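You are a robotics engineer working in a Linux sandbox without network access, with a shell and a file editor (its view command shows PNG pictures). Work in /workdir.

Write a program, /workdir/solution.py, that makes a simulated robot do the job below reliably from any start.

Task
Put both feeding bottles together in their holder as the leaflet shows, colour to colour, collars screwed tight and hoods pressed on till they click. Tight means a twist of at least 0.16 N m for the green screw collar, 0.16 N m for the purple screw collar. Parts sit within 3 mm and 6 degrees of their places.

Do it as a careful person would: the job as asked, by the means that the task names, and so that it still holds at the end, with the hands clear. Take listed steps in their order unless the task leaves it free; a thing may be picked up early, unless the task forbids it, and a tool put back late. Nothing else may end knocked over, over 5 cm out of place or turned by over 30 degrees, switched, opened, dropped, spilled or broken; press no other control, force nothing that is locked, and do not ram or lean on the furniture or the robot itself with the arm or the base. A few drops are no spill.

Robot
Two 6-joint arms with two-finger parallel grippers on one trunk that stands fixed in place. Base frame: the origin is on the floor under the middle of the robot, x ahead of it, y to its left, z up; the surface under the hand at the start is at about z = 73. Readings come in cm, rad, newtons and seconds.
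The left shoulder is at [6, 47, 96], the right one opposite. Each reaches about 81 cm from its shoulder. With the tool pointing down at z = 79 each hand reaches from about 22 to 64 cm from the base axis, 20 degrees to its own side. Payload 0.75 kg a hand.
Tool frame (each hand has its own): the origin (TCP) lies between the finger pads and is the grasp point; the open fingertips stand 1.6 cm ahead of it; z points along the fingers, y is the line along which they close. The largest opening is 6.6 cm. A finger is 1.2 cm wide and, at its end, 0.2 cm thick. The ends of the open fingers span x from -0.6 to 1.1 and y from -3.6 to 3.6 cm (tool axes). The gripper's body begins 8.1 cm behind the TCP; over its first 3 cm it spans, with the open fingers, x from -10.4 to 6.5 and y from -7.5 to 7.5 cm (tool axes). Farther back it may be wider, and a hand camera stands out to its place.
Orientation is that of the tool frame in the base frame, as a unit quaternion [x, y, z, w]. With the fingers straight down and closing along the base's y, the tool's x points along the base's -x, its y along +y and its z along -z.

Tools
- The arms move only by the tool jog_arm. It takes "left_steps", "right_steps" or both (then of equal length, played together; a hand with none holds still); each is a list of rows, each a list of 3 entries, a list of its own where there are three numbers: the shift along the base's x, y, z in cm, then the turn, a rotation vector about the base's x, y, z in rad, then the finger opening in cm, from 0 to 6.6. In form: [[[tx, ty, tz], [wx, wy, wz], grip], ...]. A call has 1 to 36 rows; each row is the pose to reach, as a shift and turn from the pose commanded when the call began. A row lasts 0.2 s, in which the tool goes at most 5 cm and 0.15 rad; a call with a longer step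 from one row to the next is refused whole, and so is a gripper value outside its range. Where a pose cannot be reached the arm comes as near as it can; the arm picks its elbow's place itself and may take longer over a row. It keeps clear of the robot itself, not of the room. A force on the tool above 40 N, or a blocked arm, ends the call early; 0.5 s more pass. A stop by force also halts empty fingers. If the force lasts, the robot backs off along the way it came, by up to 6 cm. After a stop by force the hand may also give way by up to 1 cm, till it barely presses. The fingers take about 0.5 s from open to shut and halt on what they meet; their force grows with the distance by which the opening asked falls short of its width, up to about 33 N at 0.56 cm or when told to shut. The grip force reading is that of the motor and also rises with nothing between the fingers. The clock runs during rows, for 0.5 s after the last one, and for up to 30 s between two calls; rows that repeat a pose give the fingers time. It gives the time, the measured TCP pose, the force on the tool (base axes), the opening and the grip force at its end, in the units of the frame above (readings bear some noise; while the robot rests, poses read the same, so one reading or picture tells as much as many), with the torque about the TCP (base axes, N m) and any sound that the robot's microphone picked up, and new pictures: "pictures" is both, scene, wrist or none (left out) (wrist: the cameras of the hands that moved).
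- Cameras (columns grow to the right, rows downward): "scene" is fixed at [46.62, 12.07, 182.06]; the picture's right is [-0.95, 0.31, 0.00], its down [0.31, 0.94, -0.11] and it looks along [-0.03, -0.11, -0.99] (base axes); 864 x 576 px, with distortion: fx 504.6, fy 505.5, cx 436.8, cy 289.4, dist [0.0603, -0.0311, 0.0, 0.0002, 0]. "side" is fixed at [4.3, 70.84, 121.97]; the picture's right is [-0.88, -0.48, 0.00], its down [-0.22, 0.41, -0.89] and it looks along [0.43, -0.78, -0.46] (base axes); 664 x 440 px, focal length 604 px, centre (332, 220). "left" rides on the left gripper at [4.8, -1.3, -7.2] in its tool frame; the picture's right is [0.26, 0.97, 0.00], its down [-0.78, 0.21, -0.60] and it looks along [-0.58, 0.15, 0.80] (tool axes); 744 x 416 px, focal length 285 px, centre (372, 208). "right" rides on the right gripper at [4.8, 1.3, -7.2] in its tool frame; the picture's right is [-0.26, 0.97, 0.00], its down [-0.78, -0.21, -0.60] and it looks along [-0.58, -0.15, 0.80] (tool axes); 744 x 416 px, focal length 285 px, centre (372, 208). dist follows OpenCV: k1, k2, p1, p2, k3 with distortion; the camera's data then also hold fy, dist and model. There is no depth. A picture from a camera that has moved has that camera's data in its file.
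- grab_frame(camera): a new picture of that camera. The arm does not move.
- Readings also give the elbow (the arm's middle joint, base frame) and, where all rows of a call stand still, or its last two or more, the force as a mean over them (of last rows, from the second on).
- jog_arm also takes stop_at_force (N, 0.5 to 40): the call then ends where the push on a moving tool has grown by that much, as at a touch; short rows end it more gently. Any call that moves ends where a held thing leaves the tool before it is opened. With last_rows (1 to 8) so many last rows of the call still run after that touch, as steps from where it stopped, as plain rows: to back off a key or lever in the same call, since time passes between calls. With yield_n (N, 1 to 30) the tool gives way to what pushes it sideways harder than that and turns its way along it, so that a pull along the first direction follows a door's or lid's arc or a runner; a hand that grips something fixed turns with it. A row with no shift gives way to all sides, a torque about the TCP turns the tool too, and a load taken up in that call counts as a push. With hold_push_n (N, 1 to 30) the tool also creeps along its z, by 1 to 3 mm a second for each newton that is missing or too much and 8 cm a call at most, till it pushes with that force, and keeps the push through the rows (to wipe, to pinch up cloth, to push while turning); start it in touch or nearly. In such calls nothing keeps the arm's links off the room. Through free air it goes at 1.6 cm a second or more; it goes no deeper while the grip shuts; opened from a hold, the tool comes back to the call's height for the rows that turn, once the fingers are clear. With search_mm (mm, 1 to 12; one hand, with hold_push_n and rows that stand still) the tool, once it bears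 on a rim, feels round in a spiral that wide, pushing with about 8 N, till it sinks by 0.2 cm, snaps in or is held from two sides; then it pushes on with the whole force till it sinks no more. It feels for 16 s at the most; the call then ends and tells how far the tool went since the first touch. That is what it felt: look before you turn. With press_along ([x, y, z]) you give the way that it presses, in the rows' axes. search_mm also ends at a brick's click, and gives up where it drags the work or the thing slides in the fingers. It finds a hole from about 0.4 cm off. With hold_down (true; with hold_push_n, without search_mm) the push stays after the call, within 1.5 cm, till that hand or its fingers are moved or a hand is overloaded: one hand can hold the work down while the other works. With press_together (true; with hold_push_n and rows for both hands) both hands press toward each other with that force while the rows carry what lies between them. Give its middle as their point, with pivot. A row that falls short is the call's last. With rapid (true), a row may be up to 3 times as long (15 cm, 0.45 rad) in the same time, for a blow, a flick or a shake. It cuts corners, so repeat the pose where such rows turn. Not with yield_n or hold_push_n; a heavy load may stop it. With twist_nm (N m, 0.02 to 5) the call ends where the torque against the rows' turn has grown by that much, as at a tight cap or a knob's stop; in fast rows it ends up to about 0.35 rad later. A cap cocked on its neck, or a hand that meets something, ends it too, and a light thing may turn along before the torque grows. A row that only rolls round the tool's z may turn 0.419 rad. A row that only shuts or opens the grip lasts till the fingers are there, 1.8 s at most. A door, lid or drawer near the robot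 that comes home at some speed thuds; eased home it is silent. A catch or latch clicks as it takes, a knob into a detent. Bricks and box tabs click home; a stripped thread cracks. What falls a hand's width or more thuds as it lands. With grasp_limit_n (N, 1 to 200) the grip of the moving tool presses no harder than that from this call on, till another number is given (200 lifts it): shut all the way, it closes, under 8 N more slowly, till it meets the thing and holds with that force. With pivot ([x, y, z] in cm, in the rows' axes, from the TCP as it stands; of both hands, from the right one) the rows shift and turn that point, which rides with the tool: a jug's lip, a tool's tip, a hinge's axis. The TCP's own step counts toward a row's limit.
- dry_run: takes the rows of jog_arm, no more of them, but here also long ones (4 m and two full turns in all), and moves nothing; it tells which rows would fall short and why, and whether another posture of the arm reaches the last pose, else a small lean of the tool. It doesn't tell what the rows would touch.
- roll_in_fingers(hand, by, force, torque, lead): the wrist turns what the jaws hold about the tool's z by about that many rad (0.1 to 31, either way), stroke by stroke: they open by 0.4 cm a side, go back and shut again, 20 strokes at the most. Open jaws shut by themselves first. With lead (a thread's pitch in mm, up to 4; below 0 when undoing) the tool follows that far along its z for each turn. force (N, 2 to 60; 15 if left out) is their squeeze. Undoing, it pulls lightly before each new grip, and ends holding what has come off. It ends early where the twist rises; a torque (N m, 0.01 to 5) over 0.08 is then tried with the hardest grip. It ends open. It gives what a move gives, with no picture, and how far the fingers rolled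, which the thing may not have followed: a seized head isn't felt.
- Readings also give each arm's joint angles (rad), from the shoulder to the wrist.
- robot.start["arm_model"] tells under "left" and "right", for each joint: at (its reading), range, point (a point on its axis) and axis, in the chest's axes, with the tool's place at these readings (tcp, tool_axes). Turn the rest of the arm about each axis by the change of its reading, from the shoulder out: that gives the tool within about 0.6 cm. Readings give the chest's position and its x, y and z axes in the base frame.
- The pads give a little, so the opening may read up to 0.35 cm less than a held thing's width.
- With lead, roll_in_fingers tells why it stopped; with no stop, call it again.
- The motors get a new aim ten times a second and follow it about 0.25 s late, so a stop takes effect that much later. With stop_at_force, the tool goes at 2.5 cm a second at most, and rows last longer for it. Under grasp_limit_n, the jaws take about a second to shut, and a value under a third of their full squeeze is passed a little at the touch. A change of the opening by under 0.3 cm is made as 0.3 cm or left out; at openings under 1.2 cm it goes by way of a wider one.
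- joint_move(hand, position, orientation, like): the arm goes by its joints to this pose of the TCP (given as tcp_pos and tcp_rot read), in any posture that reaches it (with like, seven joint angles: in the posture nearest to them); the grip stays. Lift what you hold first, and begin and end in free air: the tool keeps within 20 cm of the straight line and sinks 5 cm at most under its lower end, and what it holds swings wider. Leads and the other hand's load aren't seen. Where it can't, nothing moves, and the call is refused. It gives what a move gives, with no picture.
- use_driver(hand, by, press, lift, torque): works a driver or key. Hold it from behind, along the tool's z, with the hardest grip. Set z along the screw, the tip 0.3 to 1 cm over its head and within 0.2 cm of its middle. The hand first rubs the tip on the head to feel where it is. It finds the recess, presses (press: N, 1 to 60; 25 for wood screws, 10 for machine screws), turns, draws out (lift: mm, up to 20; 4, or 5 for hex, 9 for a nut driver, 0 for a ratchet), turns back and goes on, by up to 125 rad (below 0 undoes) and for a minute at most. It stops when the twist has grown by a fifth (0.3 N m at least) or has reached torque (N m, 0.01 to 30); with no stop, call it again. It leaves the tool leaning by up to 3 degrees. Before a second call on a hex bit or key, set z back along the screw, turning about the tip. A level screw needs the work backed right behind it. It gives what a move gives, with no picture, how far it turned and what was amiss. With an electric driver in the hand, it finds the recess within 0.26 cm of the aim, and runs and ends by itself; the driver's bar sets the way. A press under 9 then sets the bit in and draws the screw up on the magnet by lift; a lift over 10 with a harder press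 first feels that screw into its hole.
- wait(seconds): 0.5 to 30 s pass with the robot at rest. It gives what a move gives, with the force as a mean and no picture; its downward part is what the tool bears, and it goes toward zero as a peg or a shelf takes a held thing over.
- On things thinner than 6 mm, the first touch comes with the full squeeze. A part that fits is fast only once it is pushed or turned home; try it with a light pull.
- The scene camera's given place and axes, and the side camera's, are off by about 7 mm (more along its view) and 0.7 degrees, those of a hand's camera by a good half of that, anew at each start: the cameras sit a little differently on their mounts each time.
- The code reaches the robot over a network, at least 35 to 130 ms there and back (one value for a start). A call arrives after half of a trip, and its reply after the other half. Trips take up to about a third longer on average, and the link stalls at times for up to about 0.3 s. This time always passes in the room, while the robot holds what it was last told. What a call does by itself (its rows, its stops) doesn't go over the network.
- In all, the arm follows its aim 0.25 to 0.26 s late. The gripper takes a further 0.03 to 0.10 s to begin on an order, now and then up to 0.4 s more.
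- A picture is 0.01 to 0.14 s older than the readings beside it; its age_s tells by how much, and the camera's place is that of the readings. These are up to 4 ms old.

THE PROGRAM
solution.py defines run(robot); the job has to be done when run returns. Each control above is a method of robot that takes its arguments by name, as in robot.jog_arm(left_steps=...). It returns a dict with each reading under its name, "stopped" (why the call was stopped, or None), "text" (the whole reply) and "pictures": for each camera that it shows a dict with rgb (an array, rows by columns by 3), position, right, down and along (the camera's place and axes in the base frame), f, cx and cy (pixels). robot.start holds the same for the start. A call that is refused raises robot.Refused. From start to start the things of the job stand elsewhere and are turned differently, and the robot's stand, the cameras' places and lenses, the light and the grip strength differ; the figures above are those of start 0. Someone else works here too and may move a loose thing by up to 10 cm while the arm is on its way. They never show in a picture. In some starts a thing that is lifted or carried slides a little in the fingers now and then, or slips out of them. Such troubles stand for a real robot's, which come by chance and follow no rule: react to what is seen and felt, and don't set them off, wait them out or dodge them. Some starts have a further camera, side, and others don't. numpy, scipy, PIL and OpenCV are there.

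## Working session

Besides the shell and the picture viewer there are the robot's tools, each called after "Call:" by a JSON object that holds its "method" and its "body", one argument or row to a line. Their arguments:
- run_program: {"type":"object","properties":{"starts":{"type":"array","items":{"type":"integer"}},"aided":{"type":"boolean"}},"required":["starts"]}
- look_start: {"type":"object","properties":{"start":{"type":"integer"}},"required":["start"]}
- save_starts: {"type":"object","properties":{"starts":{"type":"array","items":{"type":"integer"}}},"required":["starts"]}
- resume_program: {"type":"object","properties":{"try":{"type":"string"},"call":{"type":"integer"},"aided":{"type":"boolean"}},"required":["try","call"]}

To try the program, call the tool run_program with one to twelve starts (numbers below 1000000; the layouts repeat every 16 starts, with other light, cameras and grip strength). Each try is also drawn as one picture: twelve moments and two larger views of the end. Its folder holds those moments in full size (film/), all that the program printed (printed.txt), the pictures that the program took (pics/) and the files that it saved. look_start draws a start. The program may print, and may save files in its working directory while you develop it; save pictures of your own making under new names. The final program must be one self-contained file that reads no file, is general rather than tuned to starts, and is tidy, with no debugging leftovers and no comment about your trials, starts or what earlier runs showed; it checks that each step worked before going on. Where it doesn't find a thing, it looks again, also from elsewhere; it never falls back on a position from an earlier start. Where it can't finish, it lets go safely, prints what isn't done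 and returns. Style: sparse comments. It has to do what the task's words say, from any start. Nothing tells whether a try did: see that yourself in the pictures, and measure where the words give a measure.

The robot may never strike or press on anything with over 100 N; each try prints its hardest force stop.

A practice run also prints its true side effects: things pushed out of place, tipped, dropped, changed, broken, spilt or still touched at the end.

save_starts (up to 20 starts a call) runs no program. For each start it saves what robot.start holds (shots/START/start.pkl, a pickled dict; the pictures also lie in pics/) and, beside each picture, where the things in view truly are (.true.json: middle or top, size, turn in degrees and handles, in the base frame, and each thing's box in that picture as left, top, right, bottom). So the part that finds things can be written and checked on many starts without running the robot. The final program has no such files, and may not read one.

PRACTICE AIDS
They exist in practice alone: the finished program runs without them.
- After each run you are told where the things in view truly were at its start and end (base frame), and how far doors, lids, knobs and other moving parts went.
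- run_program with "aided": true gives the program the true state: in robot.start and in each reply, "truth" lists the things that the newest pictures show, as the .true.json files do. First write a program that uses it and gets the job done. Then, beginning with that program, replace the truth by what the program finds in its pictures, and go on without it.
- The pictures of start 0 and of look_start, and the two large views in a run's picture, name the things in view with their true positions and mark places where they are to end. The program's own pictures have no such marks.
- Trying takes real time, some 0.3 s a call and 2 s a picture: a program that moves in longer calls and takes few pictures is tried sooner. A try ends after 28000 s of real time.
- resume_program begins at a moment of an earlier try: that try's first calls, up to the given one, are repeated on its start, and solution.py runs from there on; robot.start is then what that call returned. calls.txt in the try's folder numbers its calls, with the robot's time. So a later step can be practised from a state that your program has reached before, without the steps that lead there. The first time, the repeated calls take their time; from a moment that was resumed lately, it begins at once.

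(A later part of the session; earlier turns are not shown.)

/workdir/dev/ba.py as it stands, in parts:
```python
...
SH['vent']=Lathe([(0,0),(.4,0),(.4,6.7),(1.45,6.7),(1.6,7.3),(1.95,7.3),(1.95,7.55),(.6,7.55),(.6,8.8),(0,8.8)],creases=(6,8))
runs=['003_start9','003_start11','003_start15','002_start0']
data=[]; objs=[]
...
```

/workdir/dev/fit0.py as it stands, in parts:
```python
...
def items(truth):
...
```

```bash
cd /workdir; cat runs/$(ls runs | tail -1)/printed.txt
```

```text
start t 2.2 [37.72 -4.3  91.96] e [-0.28 -0.3  -0.04] dq [-6 -6 12 19  8 -1] [-3.7, -5.9, -0.8] 
down v2 t 3.6 [37.9  -4.12 86.52] e [-0.1  -0.12  0.52] dq [ -8 -13   4  21   7  -5] [-0.2, 0.6, 1.1] 
  wait t 5.6 [37.89 -4.14 86.43] e [-0.11 -0.14  0.43] dq [ -8 -13   6  21   7  -5] [0.4, 0.8, 1.3] 
up v2 t 7.0 [37.77 -4.21 90.35] e [-0.23 -0.21 -1.65] dq [-6 31 -1 21  9 -5] [-0.5, 0.1, -2.3] 
down v1 t 8.9 [38.09 -3.86 86.38] e [0.09 0.14 0.38] dq [ -8   1 -15  21  13  -5] [-0.1, 1.1, 1.7] 
  wait t 10.9 [38.06 -3.86 86.28] e [0.06 0.14 0.28] dq [ -8   3 -15  21  12  -5] [0.2, 0.8, 1.9] 
up v1 t 12.9 [37.73 -4.25 90.46] e [-0.27 -0.25 -1.54] dq [-6 29 -1 21 11 -7] [0.0, 0.4, -2.4] 
down v0.5 t 16.1 [38.02 -3.92 86.47] e [0.02 0.08 0.47] dq [ -8   0 -15  21  19  -7] [-0.9, -0.2, 0.8] 
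  wait t 18.1 [38.02 -3.93 86.43] e [0.02 0.07 0.43] dq [ -8   0 -15  21  19  -7] [-0.3, -1.3, 1.1] 
up v0.5 t 21.2 [37.74 -4.24 90.39] e [-0.26 -0.24 -1.61] dq [-8 29  1 21  9 -7] [-0.1, -0.4, -1.9] 
down v0.25 t 26.8 [38.01 -3.99 86.48] e [0.01 0.01 0.48] dq [-8 -6 -6 21 12 -7] [0.7, 1.7, 1.4] 
  wait t 28.8 [37.97 -4.02 86.43] e [-0.03 -0.02  0.43] dq [-8 -6 -6 21 12 -7] [0.1, 1.4, 0.9] 
up v0.25 t 34.4 [37.79 -4.21 90.37] e [-0.21 -0.21 -1.63] dq [-8 31 -2 23 11 -8] [0.2, -1.3, -1.9] 
down t 36.8 [38.07 -3.9  88.34] e [0.07 0.1  0.34] dq [ -8   2 -16  21  13  -8] [-0.3, 0.9, 2.3] 
z +1 t 37.6 [38.02 -3.94 88.08] e [0.02 0.06 0.28] dq [ -8   0 -10  21  11  -8] [0.0, 0.2, 1.0] 
z +1 t 38.3 [38.05 -3.91 87.96] e [0.05 0.09 0.36] dq [ -8   0 -13  23  13  -8] [0.0, -0.1, 1.3] 
z +1 t 39.1 [38.02 -3.96 87.74] e [0.02 0.04 0.34] dq [ -8  -2 -10  23  13  -8] [0.2, 1.0, 1.2] 
z +1 t 39.9 [38.01 -3.97 87.6 ] e [0.01 0.03 0.4 ] dq [-8 -4 -8 23 11 -8] [0.6, 0.7, 1.6] 
z -1 t 40.6 [37.96 -4.04 87.52] e [-0.04 -0.04  0.12] dq [-8  0 -5 23 10 -8] [-1.3, -1.4, 0.4] 
z -1 t 41.4 [37.85 -4.14 87.56] e [-0.15 -0.14 -0.04] dq [-8  2 -1 23 13 -8] [-3.4, -4.6, 0.1] 
z -1 t 42.1 [37.87 -4.14 87.66] e [-0.13 -0.14 -0.14] dq [-8  4 -3 23 11 -8] [-3.2, -5.0, -0.5] 
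z -1 t 42.9 [37.86 -4.15 87.67] e [-0.14 -0.15 -0.33] dq [-8  6  0 23  8 -8] [-1.0, -2.4, 0.9] 
z -1 t 43.6 [37.77 -4.29 87.69] e [-0.23 -0.29 -0.51] dq [-8  8  4 23 10 -8] [-2.7, -2.8, -1.5] 
z -1 t 44.4 [37.75 -4.32 87.7 ] e [-0.25 -0.32 -0.7 ] dq [-8 10  7 23  6 -8] [-2.7, -2.7, -0.7] 
z -1 t 45.1 [37.76 -4.28 87.84] e [-0.24 -0.28 -0.76] dq [-8 12  6 23  8 -8] [-1.5, -2.6, -1.0] 
z +1 t 45.9 [37.78 -4.25 87.86] e [-0.22 -0.25 -0.54] dq [-8 10  0 23 13 -8] [-2.2, -2.8, -0.5] 
z +1 t 46.6 [37.83 -4.2  87.87] e [-0.17 -0.2  -0.33] dq [-8  8 -3 23 15 -8] [-3.2, -1.8, -0.4] 
z +1 t 47.4 [37.92 -4.07 87.85] e [-0.08 -0.07 -0.15] dq [-8  6 -7 23 11 -8] [-0.2, 0.9, 0.3] 
rad +1 t 48.1 [37.92 -4.06 87.86] e [-0.2  -0.22 -0.14] dq [-8 -1  6 23  8 -8] [-4.9, -5.0, -0.5] 
rad +1 t 48.9 [38.08 -3.91 87.88] e [-0.16 -0.23 -0.12] dq [-8 -1  3 23 10 -8] [-4.1, -5.9, -0.8] 
rad +1 t 49.6 [38.2  -3.69 87.84] e [-0.16 -0.17 -0.16] dq [-8  3  2 23  9 -8] [-3.8, -6.0, -0.5] 
rad +1 t 50.4 [38.31 -3.55 87.88] e [-0.17 -0.19 -0.12] dq [-8  1  2 23  9 -8] [-4.2, -5.2, -0.4] 
rad -1 t 51.1 [38.36 -3.48 87.78] e [ 0.    0.04 -0.22] dq [ -8  12 -14  23  12  -8] [1.6, 2.2, 0.6] 
rad -1 t 51.9 [38.27 -3.6  87.56] e [ 0.03  0.08 -0.44] dq [ -8  20 -21  23  17  -8] [3.5, 3.5, 1.1] 
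rad -1 t 52.6 [38.13 -3.8  87.17] e [ 0.01  0.04 -0.83] dq [ -8  29 -22  23  18  -8] [3.3, 4.3, -1.1] 
rad -1 t 53.4 [37.96 -4.02 86.91] e [-0.04 -0.02 -1.09] dq [ -8  32 -21  23  17  -8] [3.9, 5.5, -1.1] 
rad -1 t 54.1 [37.83 -4.19 86.94] e [-0.05 -0.03 -1.06] dq [ -8  30 -18  23  15  -8] [4.7, 6.4, -0.1] 
rad -1 t 54.9 [37.71 -4.36 86.91] e [-0.05 -0.04 -1.09] dq [ -8  30 -18  23  14  -8] [3.4, 5.7, -0.5] 
rad -1 t 55.6 [37.58 -4.52 86.91] e [-0.06 -0.04 -1.09] dq [ -8  31 -16  23  14  -8] [4.0, 4.8, -0.4] 
rad +1 t 56.4 [37.52 -4.59 86.95] e [-0.24 -0.27 -1.05] dq [-8 21 -2 23 12 -8] [-0.9, -1.4, -2.0] 
rad +1 t 57.1 [37.63 -4.46 87.19] e [-0.25 -0.3  -0.81] dq [-8 13  3 23 10 -8] [-1.3, -2.4, -1.2] 
rad +1 t 57.9 [37.8  -4.24 87.69] e [-0.2  -0.24 -0.31] dq [-8  4  2 23 11 -8] [-3.3, -4.4, -1.6] 
tan +1 t 58.7 [37.8  -4.23 87.71] e [-0.04 -0.35 -0.29] dq [-12   4   2  23  11 -12] [-0.3, -2.2, 0.2] 
tan +1 t 59.4 [37.74 -4.19 87.72] e [ 0.06 -0.43 -0.28] dq [-13   6   0  23  11 -15] [-2.9, -4.0, -0.6] 
tan +1 t 60.2 [37.59 -4.   87.79] e [ 0.07 -0.36 -0.21] dq [-13   6  -1  23  13 -18] [-2.7, -3.8, -1.2] 
tan +1 t 60.9 [37.43 -3.86 87.77] e [ 0.07 -0.34 -0.23] dq [-12   6  -1  23  13 -16] [-1.5, -2.8, -0.5] 
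tan -1 t 61.7 [37.4  -3.78 87.78] e [-0.12 -0.14 -0.22] dq [ -8   6  -1  23  11 -11] [-0.8, -1.6, 0.3] 
tan -1 t 62.4 [37.4  -3.78 87.79] e [-0.28 -0.02 -0.21] dq [-4  6 -3 23 11 -7] [-2.5, -3.2, -0.5] 
tan -1 t 63.2 [37.48 -3.88 87.79] e [-0.36  0.   -0.21] dq [-3  6 -3 23 13 -4] [-3.5, -3.7, -0.5] 
tan -1 t 63.9 [37.68 -4.   87.92] e [-0.32  0.   -0.08] dq [-4  6 -7 23 18 -5] [-3.8, -4.6, -0.8] 
tan -1 t 64.7 [37.95 -4.15 87.95] e [-0.21 -0.03 -0.05] dq [-5  6 -9 23 17 -6] [-0.6, -1.1, -0.1] 
tan -1 t 65.4 [38.02 -4.15 87.93] e [-0.3   0.09 -0.07] dq [-2  6 -9 23 15 -5] [0.3, 0.0, 0.3] 
tan -1 t 66.2 [38.18 -4.27 87.91] e [-0.3   0.09 -0.09] dq [-4  6 -9 23 15 -4] [-0.9, 0.6, 0.5] 
tan +1 t 66.9 [38.19 -4.28 87.9 ] e [-0.13 -0.04 -0.1 ] dq [-8  6 -9 23 15 -8] [0.8, 0.8, -0.2] 
tan +1 t 67.7 [38.21 -4.25 87.9 ] e [ 0.05 -0.13 -0.1 ] dq [-11   6  -9  23  11 -11] [-0.4, -1.2, 0.0] 
tan +1 t 68.4 [38.18 -4.19 87.91] e [ 0.18 -0.19 -0.09] dq [-13   6  -9  23  11 -15] [0.3, -0.4, 0.3] 
dither 1.2 t 73.8 [39.03 -3.07 88.17] e [ 0.03 -0.07 -0.83] dq [ -9  23 -16  23  13 -10] [4.1, 5.2, 0.2] 
dither 1.2 t 79.1 [37.87 -4.09 87.4 ] e [-0.13 -0.09 -0.6 ] dq [ -8  14  -5  23  10 -10] [1.2, 2.0, -0.5] 
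dither 0.8 t 84.5 [38.98 -3.13 88.34] e [-0.02 -0.13 -0.66] dq [ -9  20 -12  23  15 -10] [0.8, 0.4, -0.1] 
dither 0.8 t 89.8 [37.93 -4.01 87.72] e [-0.07 -0.01 -0.28] dq [ -8   9  -9  23  11 -10] [1.9, 2.2, 0.7] 
```

```bash
cd /workdir
cat > dev/mot0.py <<'EOF'
import numpy as np, cv2, pickle
from scipy.spatial.transform import Rotation as Rot
np.set_printoptions(precision=2,suppress=True,linewidth=220)
def unit(v): return v/ (np.linalg.norm(v,axis=-1,keepdims=True)+1e-12)
def pose(R,p):
    T=np.eye(4); T[:3,:3]=R; T[:3,3]=p; return T
def inv(T): return pose(T[:3,:3].T,-T[:3,:3].T@T[:3,3])
def rot(w): return cv2.Rodrigues(np.asarray(w,float))[0]
def rotvec(R): return Rot.from_matrix(R).as_rotvec()
def apply(T,P): return P@T[:3,:3].T+T[:3,3]
def step(x): return pose(rot(x[3:]),x[:3])
def shift(*p): return pose(np.eye(3),p)
def Rz(a): c,s=np.cos(a),np.sin(a); return np.array([[c,-s,0],[s,c,0],[0,0,1.]])
def Ry(a): c,s=np.cos(a),np.sin(a); return np.array([[c,0,s],[0,1,0],[-s,0,c]])
LOG=[]
class Arm:
    def __init__(s,robot,h,x):
        s.robot=robot; s.h=h; s.S=np.array([6,47 if h=='left' else -47,96.]); s.sg=np.array([-1,1,1,-1,1,-1]) if h=='left' else np.ones(6)
        s.x=np.array(x); s.read(robot.start); s.cmd=s.q.copy(); s.grip=6.6
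        s.play=np.tile([0.,1],(6,1))*np.array([5,17,12,12,6,6])[:,None]*1e-3; s.play[:,0]=np.array([0,-8,5,0,0,0])*1e-3
        s.P=np.array([np.diag([1e-4,(.4*p)**2]) for p in s.play[:,1]])
    def read(s,r): s.r=r; s.q=np.delete(r[s.h+'_joint angles'],2)*s.sg
    def fk(s,a,axes=False):
        R0=Rz(a[0]); R1=R0@Ry(a[1]); R2=R1@Ry(a[2]); R3=R2@Rz(a[3]); R4=R3@Ry(a[4]); R5=R4@Rz(a[5])
        E=s.S+R1@[5.955,0,30]; W=E+R2@[0,0,30]; T=pose(R5,W+R5@[0,0,19.97])
        if axes: return T,np.array([R0[:,2],R1[:,1],R2[:,1],R3[:,2],R4[:,1],R5[:,2]]),np.array([s.S,s.S,E,W,W,W])
        return T
    def ik(s,T):
        R=T[:3,:3]; W=T[:3,3]-19.97*R[:,2]-s.S; a0=np.arctan2(W[1],W[0]); r=np.hypot(W[0],W[1]); l1=np.hypot(5.955,30); b=np.arctan2(5.955,30); d=min(np.hypot(r,W[2]),60.5)
        a1=np.arctan2(r,W[2])-np.arccos((l1*l1+d*d-900)/(2*l1*d))-b
        a2=np.pi-np.arccos((l1*l1+900-d*d)/(2*l1*30))+b
        M=(Rz(a0)@Ry(a1+a2)).T@R
        return np.array([a0,a1,a2,np.arctan2(M[1,2],M[0,2]),np.arccos(M[2,2]),np.arctan2(M[2,1],-M[2,0])])
    def base(s): return shift(*s.S)@step(s.x[6:12])@shift(*-s.S)
    def tool(s): return s.base()@s.fk(s.q+s.x[:6])
    def solve(s,T): return s.ik(inv(s.base())@T)-s.x[:6]
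    def call(s,name,**k):
        r=getattr(s.robot,name)(**k); LOG.append((name,{a:b for a,b in k.items() if 'steps' not in a},r))
        if s.h+'_width' in r: s.read(r)
        extra=[l for l in r['text'].split('\n') if not l.startswith(('left_','right_','time','chest','right joints','left joints'))]
        if extra: print('   >>',name,extra)
        return r
    def sync(s,T=None):
        q=s.q if T is None else s.solve(T); F=s.fk(q)
        s.call('joint_move',hand=s.h,position=list(F[:3,3]),orientation=list(Rot.from_matrix(F[:3,:3]).as_quat()),like=list(np.insert(q*s.sg,2,0))); s.cmd=q.copy()
    def send(s,cmds,**k):
        for i in range(0,len(cmds),36):
            A=s.fk(s.cmd); part=cmds[i:i+36]; rows=[]
            for c in part:
                F=s.fk(c); rows.append([list(F[:3,3]-A[:3,3]),list(rotvec(F[:3,:3]@A[:3,:3].T)),s.grip])
            kk=dict(k); 
            if i+36<len(cmds): kk.pop('pictures',None)
            r=s.call('jog_arm',**{s.h+'_steps':rows},**kk); s.cmd=np.array(part[-1])
        return r
    def drive(s,qs,learn=True,**k):
        q=s.q.copy(); q0=q.copy(); cmd=s.cmd.copy(); cmds=[]; way=np.zeros(6)
        for t in qs:
            d=t-q; m=abs(d)>.0012; way=np.where(m,np.sign(d),way)
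            cmd=np.where(m,t+s.play[:,0]+way*s.play[:,1],cmd); q=np.where(m,t,q); cmds.append(cmd)
        r=s.send(cmds+cmds[-1:],**k)
        if learn and not r['stopped']:
            for j in range(6):
                s.P[j,0,0]+=(.0005)**2+(.01*np.linalg.norm((q-q0)[1:5]))**2
                if way[j]:
                    Hh=np.array([1,way[j]]); K=s.P[j]@Hh/(Hh@s.P[j]@Hh+.002**2)
                    s.play[j]+=K*(s.cmd[j]-s.q[j]-Hh@s.play[j]); s.P[j]-=np.outer(K,Hh@s.P[j])
        return r
    def move(s,T,v=2.5,**k):
        A=s.tool(); d=T[:3,3]-A[:3,3]; w=rotvec(T[:3,:3]@A[:3,:3].T)
        n=int(max(np.linalg.norm(d)/v,np.linalg.norm(w)/.08))+1
        return s.drive([s.solve(pose(rot(w*t)@A[:3,:3],A[:3,3]+d*t)) for t in np.arange(1,n+1)/n],**k)
    def err(s,T):
        A=s.tool(); return np.r_[A[:3,3]-T[:3,3],np.degrees(rotvec(A[:3,:3]@T[:3,:3].T))]
    def settle(s,T,tol=.05,show=False):
        for i in range(6):
            e=s.err(T)
            if show: print('     settle',i,e)
            if np.hypot(*e[:2])<tol and abs(e[2])<.2 and np.linalg.norm(e[3:])<1: break
            F,ax,pts=s.fk(s.q+s.x[:6],True); J=np.c_[np.cross(ax,F[:3,3]-pts),ax].T
            W=np.array([1,1,.3,5,5,2]); rhs=-np.r_[e[:3],np.radians(e[3:])]*W; A=J*W[:,None]
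            best=None
            for m in range(1,64):
                act=np.array([m>>j&1 for j in range(6)],bool); x=np.zeros(6); x[act]=np.linalg.lstsq(A[:,act],rhs,rcond=None)[0]
                c=((A@x-rhs)**2).sum()+(A[:,act]**2).sum()*.002**2
                if (abs(x[act])>.0013).all() and (best is None or c<best[0]): best=(c,x)
            if best is None: break
            s.drive([s.q+best[1]])
        print('   settled',i,s.err(T))
    def jaws(s,g,n=4,**k):
        s.grip=g; r=s.send([s.cmd]*n,**k); print('   jaws',g,r[s.h+'_width'],r[s.h+'_grip_force']); return r
    def down(s,p,yaw=0,lean=0):
        az=np.arctan2(*(np.array(p)-s.S)[1::-1]); return pose(Rz(az)@Ry(-lean)@Rz(yaw)@Ry(np.pi),p)
    def state(s,tag=''):
        T=s.tool(); print(tag,'tool',T[:3,3],'z',T[:3,2],'lag',np.round((s.cmd-s.q)*1e3),'F',s.r[s.h+'_force'],s.r[s.h+'_moment'],s.r[s.h+'_width'])
def truth(robot,*names):
    r=robot.grab_frame(camera='scene'); LOG.append(('grab',{},r))
    for t in r['truth']:
        if any(n in t['name'] for n in names): print('   TRUE',t['name'],t['centre'],t['yaw'],t['tilt'],t['foot_top_z'])
    return r['truth']
EOF
python3 - <<'EOF'
import pickle
c=pickle.load(open('/workdir/dev/cal2.pkl','rb'))
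open('/workdir/dev/cal9.py','w').write('CAL='+repr({h:c['003_start9',h][0].round(5).tolist() for h in('left','right')})+'\n')
EOF
cat dev/mot0.py dev/cal9.py > solution.py; cat >> solution.py <<'EOF'
def run(robot):
  try:
    L,R=(Arm(robot,h,CAL[h]) for h in('left','right'))
    R.sync(R.down([30,-40,98])); R.state('R')
    L.sync(L.down([37,45,95])); L.state('L')
    b=np.array([37.1,50.8,73]); ring=np.array([36.2,-1.9,74])-4.8*np.array([np.cos(.2967),np.sin(.2967),0])
    L.move(L.down(b+[0,0,15])); L.settle(L.down(b+[0,0,15]),show=True)
    G=L.down(b+[0,0,10.3]); L.move(G,v=1); L.settle(G,show=True)
    L.jaws(0,pictures='wrist'); L.state('gripped'); Tg=L.tool(); truth(robot,'green banded')
    L.move(L.down(b+[0,0,24]),pictures='wrist'); truth(robot,'green banded'); L.state('up')
    P=L.down(ring+[0,0,10.3]); L.move(shift(0,0,12)@P); L.move(shift(0,0,3.3)@P,v=1.5); L.settle(shift(0,0,3.3)@P,show=True)
    L.send([L.cmd],pictures='wrist'); truth(robot,'green banded','holder'); L.state('above'); print(L.play*1e3)
    for dz in (2.6,2,1.2,.5,0,-.5,-1,-2):
        L.move(shift(0,0,dz)@P,v=.5,learn=False); L.state(f'dz {dz}')
    L.send([L.cmd],pictures='wrist'); truth(robot,'green banded','holder')
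    for i in range(4):
        L.send([L.cmd+[0,0,0,0,0,.1]]); L.state('turn')
    truth(robot,'green banded','holder')
    L.move(shift(1.5,0,0)@L.tool(),v=.5,learn=False); L.state('side'); truth(robot,'green banded','holder')
    L.jaws(6.6); L.move(shift(0,0,6)@L.tool(),pictures='wrist'); truth(robot,'green banded','holder')
  finally: pickle.dump(LOG,open('log.pkl','wb'))
EOF
```

```text
(no output)
```

Call:
{"method": "run_program", "body": {
  "starts": [9],
  "aided": true
}}

```text
start 9: the program ran to its end; ended at 48 s after 43 calls; force stops 0; side effects: none; picture: runs/005_start9/film.png
truly, at the start (base frame, cm): twin bottle holder middle [36.2, -1.9, 74.8], turned 17.0 degrees; green banded bottle middle [37.1, 50.8, 78.4], turned 84.0 degrees; blue vent tube middle [45.0, 34.0, 78.2], turned 11.0 degrees; amber teat middle [34.1, 31.9, 75.8], turned -120.0 degrees; purple banded bottle middle [61.9, -17.2, 78.4], turned 123.0 degrees; blue vent tube middle [42.8, -35.7, 77.4], turned -165.0 degrees; amber teat middle [29.1, -13.4, 75.0], turned 137.0 degrees; green screw collar middle [30.2, 39.1, 74.9], turned -53.0 degrees; green teat hood middle [47.2, 50.6, 75.1], turned 43.0 degrees; purple screw collar middle [59.0, -29.2, 74.3], turned 5.0 degrees; purple teat hood middle [29.3, -31.5, 75.1], turned -67.0 degrees; green bottle board middle [40.0, 33.0, 74.9], turned -120.0 degrees; purple bottle board middle [44.5, -21.0, 74.9], turned -90.0 degrees; feeding bottle leaflet middle [72.7, 15.4, 86.3], turned -106.0 degrees
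truly, at the end (base frame, cm): twin bottle holder middle [36.8, -2.1, 74.8], turned 19.0 degrees; green banded bottle middle [32.3, -3.6, 79.5], turned -8.0 degrees; blue vent tube middle [45.0, 34.0, 78.2], turned 11.0 degrees; amber teat middle [34.1, 31.9, 75.8], turned -120.0 degrees; purple banded bottle middle [61.9, -17.2, 78.4], turned 123.0 degrees; blue vent tube middle [42.8, -35.7, 77.4], turned -165.0 degrees; amber teat middle [29.1, -13.4, 75.0], turned 137.0 degrees; green screw collar middle [30.2, 39.1, 74.9], turned -53.0 degrees; green teat hood middle [47.2, 50.6, 75.1], turned 43.0 degrees; purple screw collar middle [59.0, -29.2, 74.3], turned 5.0 degrees; purple teat hood middle [29.3, -31.5, 75.1], turned -67.0 degrees; purple bottle board middle [44.5, -21.0, 74.9], turned -90.0 degrees; green bottle board middle [40.0, 33.0, 74.9], turned -120.0 degrees; feeding bottle leaflet middle [72.7, 15.4, 86.3], turned -106.0 degrees
ool [31.57 -3.29 87.57] z [ 0.   -0.01 -1.  ] lag [ -7. -34. -16.   5.   2.   3.] F [0.6, -1.3, -1.7] [-0.02, 0.02, 0.02] 3.81
[[ -3.04   3.48]
 [-29.33   9.25]
 [ -4.58   8.77]
 [  1.     3.17]
 [ -3.87   2.35]
 [ -2.49   3.93]]
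dz 2.6 tool [31.69 -3.46 87.35] z [ 0.01 -0.01 -1.  ] lag [ -5. -11. -16.   0.   2.   4.] F [-2.5, 4.8, -0.4] [0.01, -0.02, 0.01] 3.81
dz 2 tool [31.62 -3.38 86.41] z [ 0. -0. -1.] lag [  2. -18.   4.  -5.  -3.   3.] F [-0.6, 2.2, 0.6] [-0.08, -0.11, 0.01] 3.81
dz 1.2 tool [31.65 -3.42 85.89] z [ 0.01 -0.   -1.  ] lag [  2. -16.  10.  -5.  -9.   4.] F [1.2, -0.8, 1.1] [0.04, -0.02, 0.02] 3.81
dz 0.5 tool [31.59 -3.3  84.83] z [ 0.01 -0.01 -1.  ] lag [  2. -11. -11.  -4.   8.   3.] F [2.8, -4.3, 4.1] [-0.06, -0.03, 0.02] 3.81
dz 0 tool [31.51 -3.32 84.87] z [ 0. -0. -1.] lag [  2.  -9. -15.  -1.  -7.   4.] F [-2.5, 7.0, 1.5] [0.02, -0.04, 0.0] 3.81
dz -0.5 tool [31.65 -3.36 84.83] z [ 0.   -0.01 -1.  ] lag [ -0.  -1.   3.  -1. -12.   3.] F [-0.6, 0.0, 13.1] [0.29, 0.09, -0.04] 3.81
dz -1 tool [31.7  -3.44 84.91] z [ 0.01 -0.02 -1.  ] lag [ -0.   9.   4.  -1. -15.   3.] F [-1.2, 2.8, 15.8] [0.29, 0.2, -0.01] 3.81
dz -2 tool [31.7  -3.44 84.84] z [ 0.01 -0.03 -1.  ] lag [ -0.  28.  -2.  -1. -21.   3.] F [-4.2, 9.0, 21.4] [0.38, 0.18, -0.03] 3.84
   TRUE twin bottle holder [36.2, -1.9, 74.8] 17.0 0 [73.0, 76.5]
   TRUE green banded bottle [31.6, -3.4, 79.5] 16.0 1 [74.1, 85.0]
turn tool [31.82 -3.43 84.9 ] z [ 0.01 -0.03 -1.  ] lag [ -2.  29.  -2.  -1. -19.  21.] F [-5.2, 10.0, 23.7] [0.53, 0.11, 0.4] 3.84
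turn tool [31.72 -3.48 84.9 ] z [ 0.01 -0.03 -1.  ] lag [ -0.  28.   0.  -1. -21.  18.] F [-6.8, 13.6, 21.4] [0.2, 0.18, 0.33] 3.84
turn tool [31.78 -3.45 84.87] z [ 0.01 -0.03 -1.  ] lag [ -2.  26.   3.   1. -24.  15.] F [-3.6, 8.4, 21.2] [0.47, 0.24, 0.28] 3.84
turn tool [31.77 -3.46 84.87] z [ 0.01 -0.03 -1.  ] lag [ -2.  26.   3.   2. -24.  21.] F [-6.6, 11.5, 20.6] [0.2, 0.23, 0.38] 3.84
   TRUE twin bottle holder [36.2, -1.9, 74.8] 17.0 0 [73.0, 76.5]
   TRUE green banded bottle [31.7, -3.4, 79.6] -6.0 2 [74.1, 85.0]
side tool [32.32 -3.83 85.18] z [ 0.01 -0.03 -1.  ] lag [ 17. -11. -21.   6.  -3.   7.] F [-4.2, 4.2, 0.7] [0.09, 0.21, 0.09] 3.84
   TRUE twin bottle holder [36.8, -2.1, 74.8] 19.0 0 [73.0, 76.5]
   TRUE green banded bottle [32.3, -3.8, 79.8] -7.0 1 [74.3, 85.3]
   jaws 6.6 6.6 0.1
   TRUE twin bottle holder [36.8, -2.1, 74.8] 19.0 0 [73.0, 76.5]
   TRUE green banded bottle [32.3, -3.6, 79.5] -8.0 0 [74.1, 84.9]
```

```bash
cd /workdir; head -c 4200 runs/$(ls runs | tail -1)/printed.txt
```

```text
R tool [ 29.99 -39.86  97.67] z [-0.02 -0.01 -1.  ] lag [ -7. -17.   4.   3.  -5.  -6.] F [2.7, 0.4, 0.8] [-0.02, -0.01, -0.06] 6.6
L tool [36.98 44.92 94.45] z [-0.02  0.01 -1.  ] lag [  5. -21.   3.  -5.  -5.  11.] F [3.6, -0.4, -0.3] [-0.01, 0.04, 0.02] 6.6
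     settle 0 [-0.68 -0.13 -0.69 -0.65  1.4   0.05]
     settle 1 [ 0.22  0.29  0.29  0.52 -0.7  -0.66]
     settle 2 [-0.16 -0.02 -0.13 -0.45  0.9  -0.12]
     settle 3 [ 0.21 -0.02  0.03 -0.43 -0.31  0.39]
     settle 4 [ 0.12 -0.01  0.03 -0.41 -0.08  0.12]
     settle 5 [ 0.14  0.05  0.12 -0.39 -0.25  0.24]
   settled 5 [-0.17  0.05 -0.13 -0.27  0.93 -0.48]
     settle 0 [-0.06 -0.13  0.03  0.15  0.23 -0.1 ]
     settle 1 [-0.06 -0.03 -0.05  0.46 -0.02  0.02]
     settle 2 [ 0.01 -0.02  0.11  0.51 -0.42  0.13]
   settled 2 [ 0.01 -0.02  0.11  0.51 -0.42  0.13]
   jaws 0 3.81 31.9
gripped tool [37.22 50.77 83.79] z [ 0.02  0.01 -1.  ] lag [ 0. -9. -4. -0.  1.  4.] F [0.8, 0.7, 0.7] [-0.03, -0.05, 0.02] 3.81
   TRUE green banded bottle [37.1, 50.8, 78.4] 86.0 1 [73.0, 83.9]
   TRUE green banded bottle [36.8, 50.6, 91.5] 85.0 1 [86.0, 97.0]
up tool [37.01 50.67 96.87] z [-0.01  0.   -1.  ] lag [  9. -24. -16.  -7.   2.   8.] F [-0.6, -0.4, -1.9] [0.04, -0.01, -0.01] 3.81
     settle 0 [ 0.11  0.1  -0.1   0.06 -0.34 -0.28]
     settle 1 [-0.1   0.13 -0.25  0.09  0.25  0.3 ]
     settle 2 [-0.12  0.05 -0.25 -0.2   0.29  0.21]
     settle 3 [-0.04  0.01 -0.03 -0.42 -0.01  0.19]
   settled 3 [-0.04  0.01 -0.03 -0.42 -0.01  0.19]
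   TRUE twin bottle holder [36.2, -1.9, 74.8] 17.0 0 [73.0, 76.5]
   TRUE green banded bottle [31.5, -3.3, 82.2] 16.0 1 [76.8, 87.7]
above tool [31.57 -3.29 87.57] z [ 0.   -0.01 -1.  ] lag [ -7. -34. -16.   5.   2.   3.] F [0.6, -1.3, -1.7] [-0.02, 0.02, 0.02] 3.81
[[ -3.04   3.48]
 [-29.33   9.25]
 [ -4.58   8.77]
 [  1.     3.17]
 [ -3.87   2.35]
 [ -2.49   3.93]]
dz 2.6 tool [31.69 -3.46 87.35] z [ 0.01 -0.01 -1.  ] lag [ -5. -11. -16.   0.   2.   4.] F [-2.5, 4.8, -0.4] [0.01, -0.02, 0.01] 3.81
dz 2 tool [31.62 -3.38 86.41] z [ 0. -0. -1.] lag [  2. -18.   4.  -5.  -3.   3.] F [-0.6, 2.2, 0.6] [-0.08, -0.11, 0.01] 3.81
dz 1.2 tool [31.65 -3.42 85.89] z [ 0.01 -0.   -1.  ] lag [  2. -16.  10.  -5.  -9.   4.] F [1.2, -0.8, 1.1] [0.04, -0.02, 0.02] 3.81
dz 0.5 tool [31.59 -3.3  84.83] z [ 0.01 -0.01 -1.  ] lag [  2. -11. -11.  -4.   8.   3.] F [2.8, -4.3, 4.1] [-0.06, -0.03, 0.02] 3.81
dz 0 tool [31.51 -3.32 84.87] z [ 0. -0. -1.] lag [  2.  -9. -15.  -1.  -7.   4.] F [-2.5, 7.0, 1.5] [0.02, -0.04, 0.0] 3.81
dz -0.5 tool [31.65 -3.36 84.83] z [ 0.   -0.01 -1.  ] lag [ -0.  -1.   3.  -1. -12.   3.] F [-0.6, 0.0, 13.1] [0.29, 0.09, -0.04] 3.81
dz -1 tool [31.7  -3.44 84.91] z [ 0.01 -0.02 -1.  ] lag [ -0.   9.   4.  -1. -15.   3.] F [-1.2, 2.8, 15.8] [0.29, 0.2, -0.01] 3.81
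dz -2 tool [31.7  -3.44 84.84] z [ 0.01 -0.03 -1.  ] lag [ -0.  28.  -2.  -1. -21.   3.] F [-4.2, 9.0, 21.4] [0.38, 0.18, -0.03] 3.84
   TRUE twin bottle holder [36.2, -1.9, 74.8] 17.0 0 [73.0, 76.5]
   TRUE green banded bottle [31.6, -3.4, 79.5] 16.0 1 [74.1, 85.0]
turn tool [31.82 -3.43 84.9 ] z [ 0.01 -0.03 -1.  ] lag [ -2.  29.  -2.  -1. -19.  21.] F [-5.2, 10.0, 23.7] [0.53, 0.11, 0.4] 3.84
turn tool [31.72 -3.48 84.9 ] z [ 0.01 -0.03 -1.  ] lag [ -0.  28.   0.  -1. -21.  18.] F [-6.8, 13.6, 21.4] [0.2, 0.18, 0.33] 3.84
turn tool [31.78 -3.45 84.87] z [ 0.01 -0.03 -1.  ] lag [ -2.  26.   3.   1. -24.  15.] F [-3.6, 8.4, 21.2] [0.47, 0.24, 0.28] 3.84
turn tool [31.77 -3.46 84.87] z [ 0.01 -0.03 -1.  ] lag [ -2.  26.   3.   2. -24.  21.] F [-6.6, 11.5, 20.6] [0.2, 0.23, 0.38] 3.84
   TRUE twin bottle holder [36.2, -1.9, 74.8] 17.0 0 [73.0, 76.5]
   TRUE green banded bottle [31.7, -3.4, 79.6] -6.0 2 [74.1, 85.0]
side tool [32.32 -3.83 85.18] z [ 0.01 -0.03 -1.  ] lag [ 17. -11. -21.   6.  -3.   7.] F [-4.2, 4.2, 0.7] [0.09, 0.21, 0.09] 3.84
   TRUE twin bottle holder [36.8, -2.1, 74.8] 19.0 0 [73.0, 76.5]
   TRUE green banded bottle [32.3, -3.8, 79.8] -7.0 1 [74.3, 85.3]
   jaws 6.6 6.6 0.1
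   TRUE twin bottle holder [36.8, -2.1, 74.8] 19.0 0 [73.0, 76.5]
   TRUE green banded bottle [32.3, -3.6, 79.5] -8.0 0 [74.1, 84.9]
```

```bash
cd /workdir; ls -la . dev runs
```

```text
.:
total 40
drwxr-xr-x  7 agent agent 4096 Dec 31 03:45 .
drwxr-xr-x 22 root  root  4096 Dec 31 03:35 ..
drwxr-xr-x  2 agent agent 4096 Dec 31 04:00 dev
drwxr-xr-x  2 agent agent 4096 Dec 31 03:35 pics
drwxr-xr-x  8 agent agent 4096 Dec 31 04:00 runs
drwxr-xr-x 18 agent agent 4096 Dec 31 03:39 shots
-rw-r--r--  1 agent agent 7658 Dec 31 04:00 solution.py
drwxr-xr-x  3 agent agent 4096 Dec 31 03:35 start0

dev:
total 300
drwxr-xr-x 2 agent agent   4096 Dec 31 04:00 .
drwxr-xr-x 7 agent agent   4096 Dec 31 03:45 ..
-rw-r--r-- 1 agent agent  97045 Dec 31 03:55 ba.pkl
-rw-r--r-- 1 agent agent   4535 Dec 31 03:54 ba.py
-rw-r--r-- 1 agent agent    768 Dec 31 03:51 cal1.py
-rw-r--r-- 1 agent agent   2948 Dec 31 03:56 cal2.pkl
-rw-r--r-- 1 agent agent   1870 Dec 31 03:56 cal2.py
-rw-r--r-- 1 agent agent    367 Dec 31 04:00 cal9.py
-rw-r--r-- 1 agent agent   1353 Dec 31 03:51 closeups.py
-rw-r--r-- 1 agent agent 131128 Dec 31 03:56 err.pkl
-rw-r--r-- 1 agent agent   1935 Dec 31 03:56 errfit.py
-rw-r--r-- 1 agent agent    722 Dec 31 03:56 errmodel.py
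-rw-r--r-- 1 agent agent  10677 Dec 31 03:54 fit0.py
-rw-r--r-- 1 agent agent   1260 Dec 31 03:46 kin0.py
-rw-r--r-- 1 agent agent   5890 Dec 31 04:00 mot0.py
-rw-r--r-- 1 agent agent    757 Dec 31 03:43 sheet.py

runs:
total 32
drwxr-xr-x 8 agent agent 4096 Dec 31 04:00 .
drwxr-xr-x 7 agent agent 4096 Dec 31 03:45 ..
drwxr-xr-x 4 agent agent 4096 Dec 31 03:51 002_start0
drwxr-xr-x 4 agent agent 4096 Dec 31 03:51 003_start11
drwxr-xr-x 4 agent agent 4096 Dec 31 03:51 003_start15
drwxr-xr-x 4 agent agent 4096 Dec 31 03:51 003_start9
drwxr-xr-x 4 agent agent 4096 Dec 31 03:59 004_start9
drwxr-xr-x 4 agent agent 4096 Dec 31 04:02 005_start9
```

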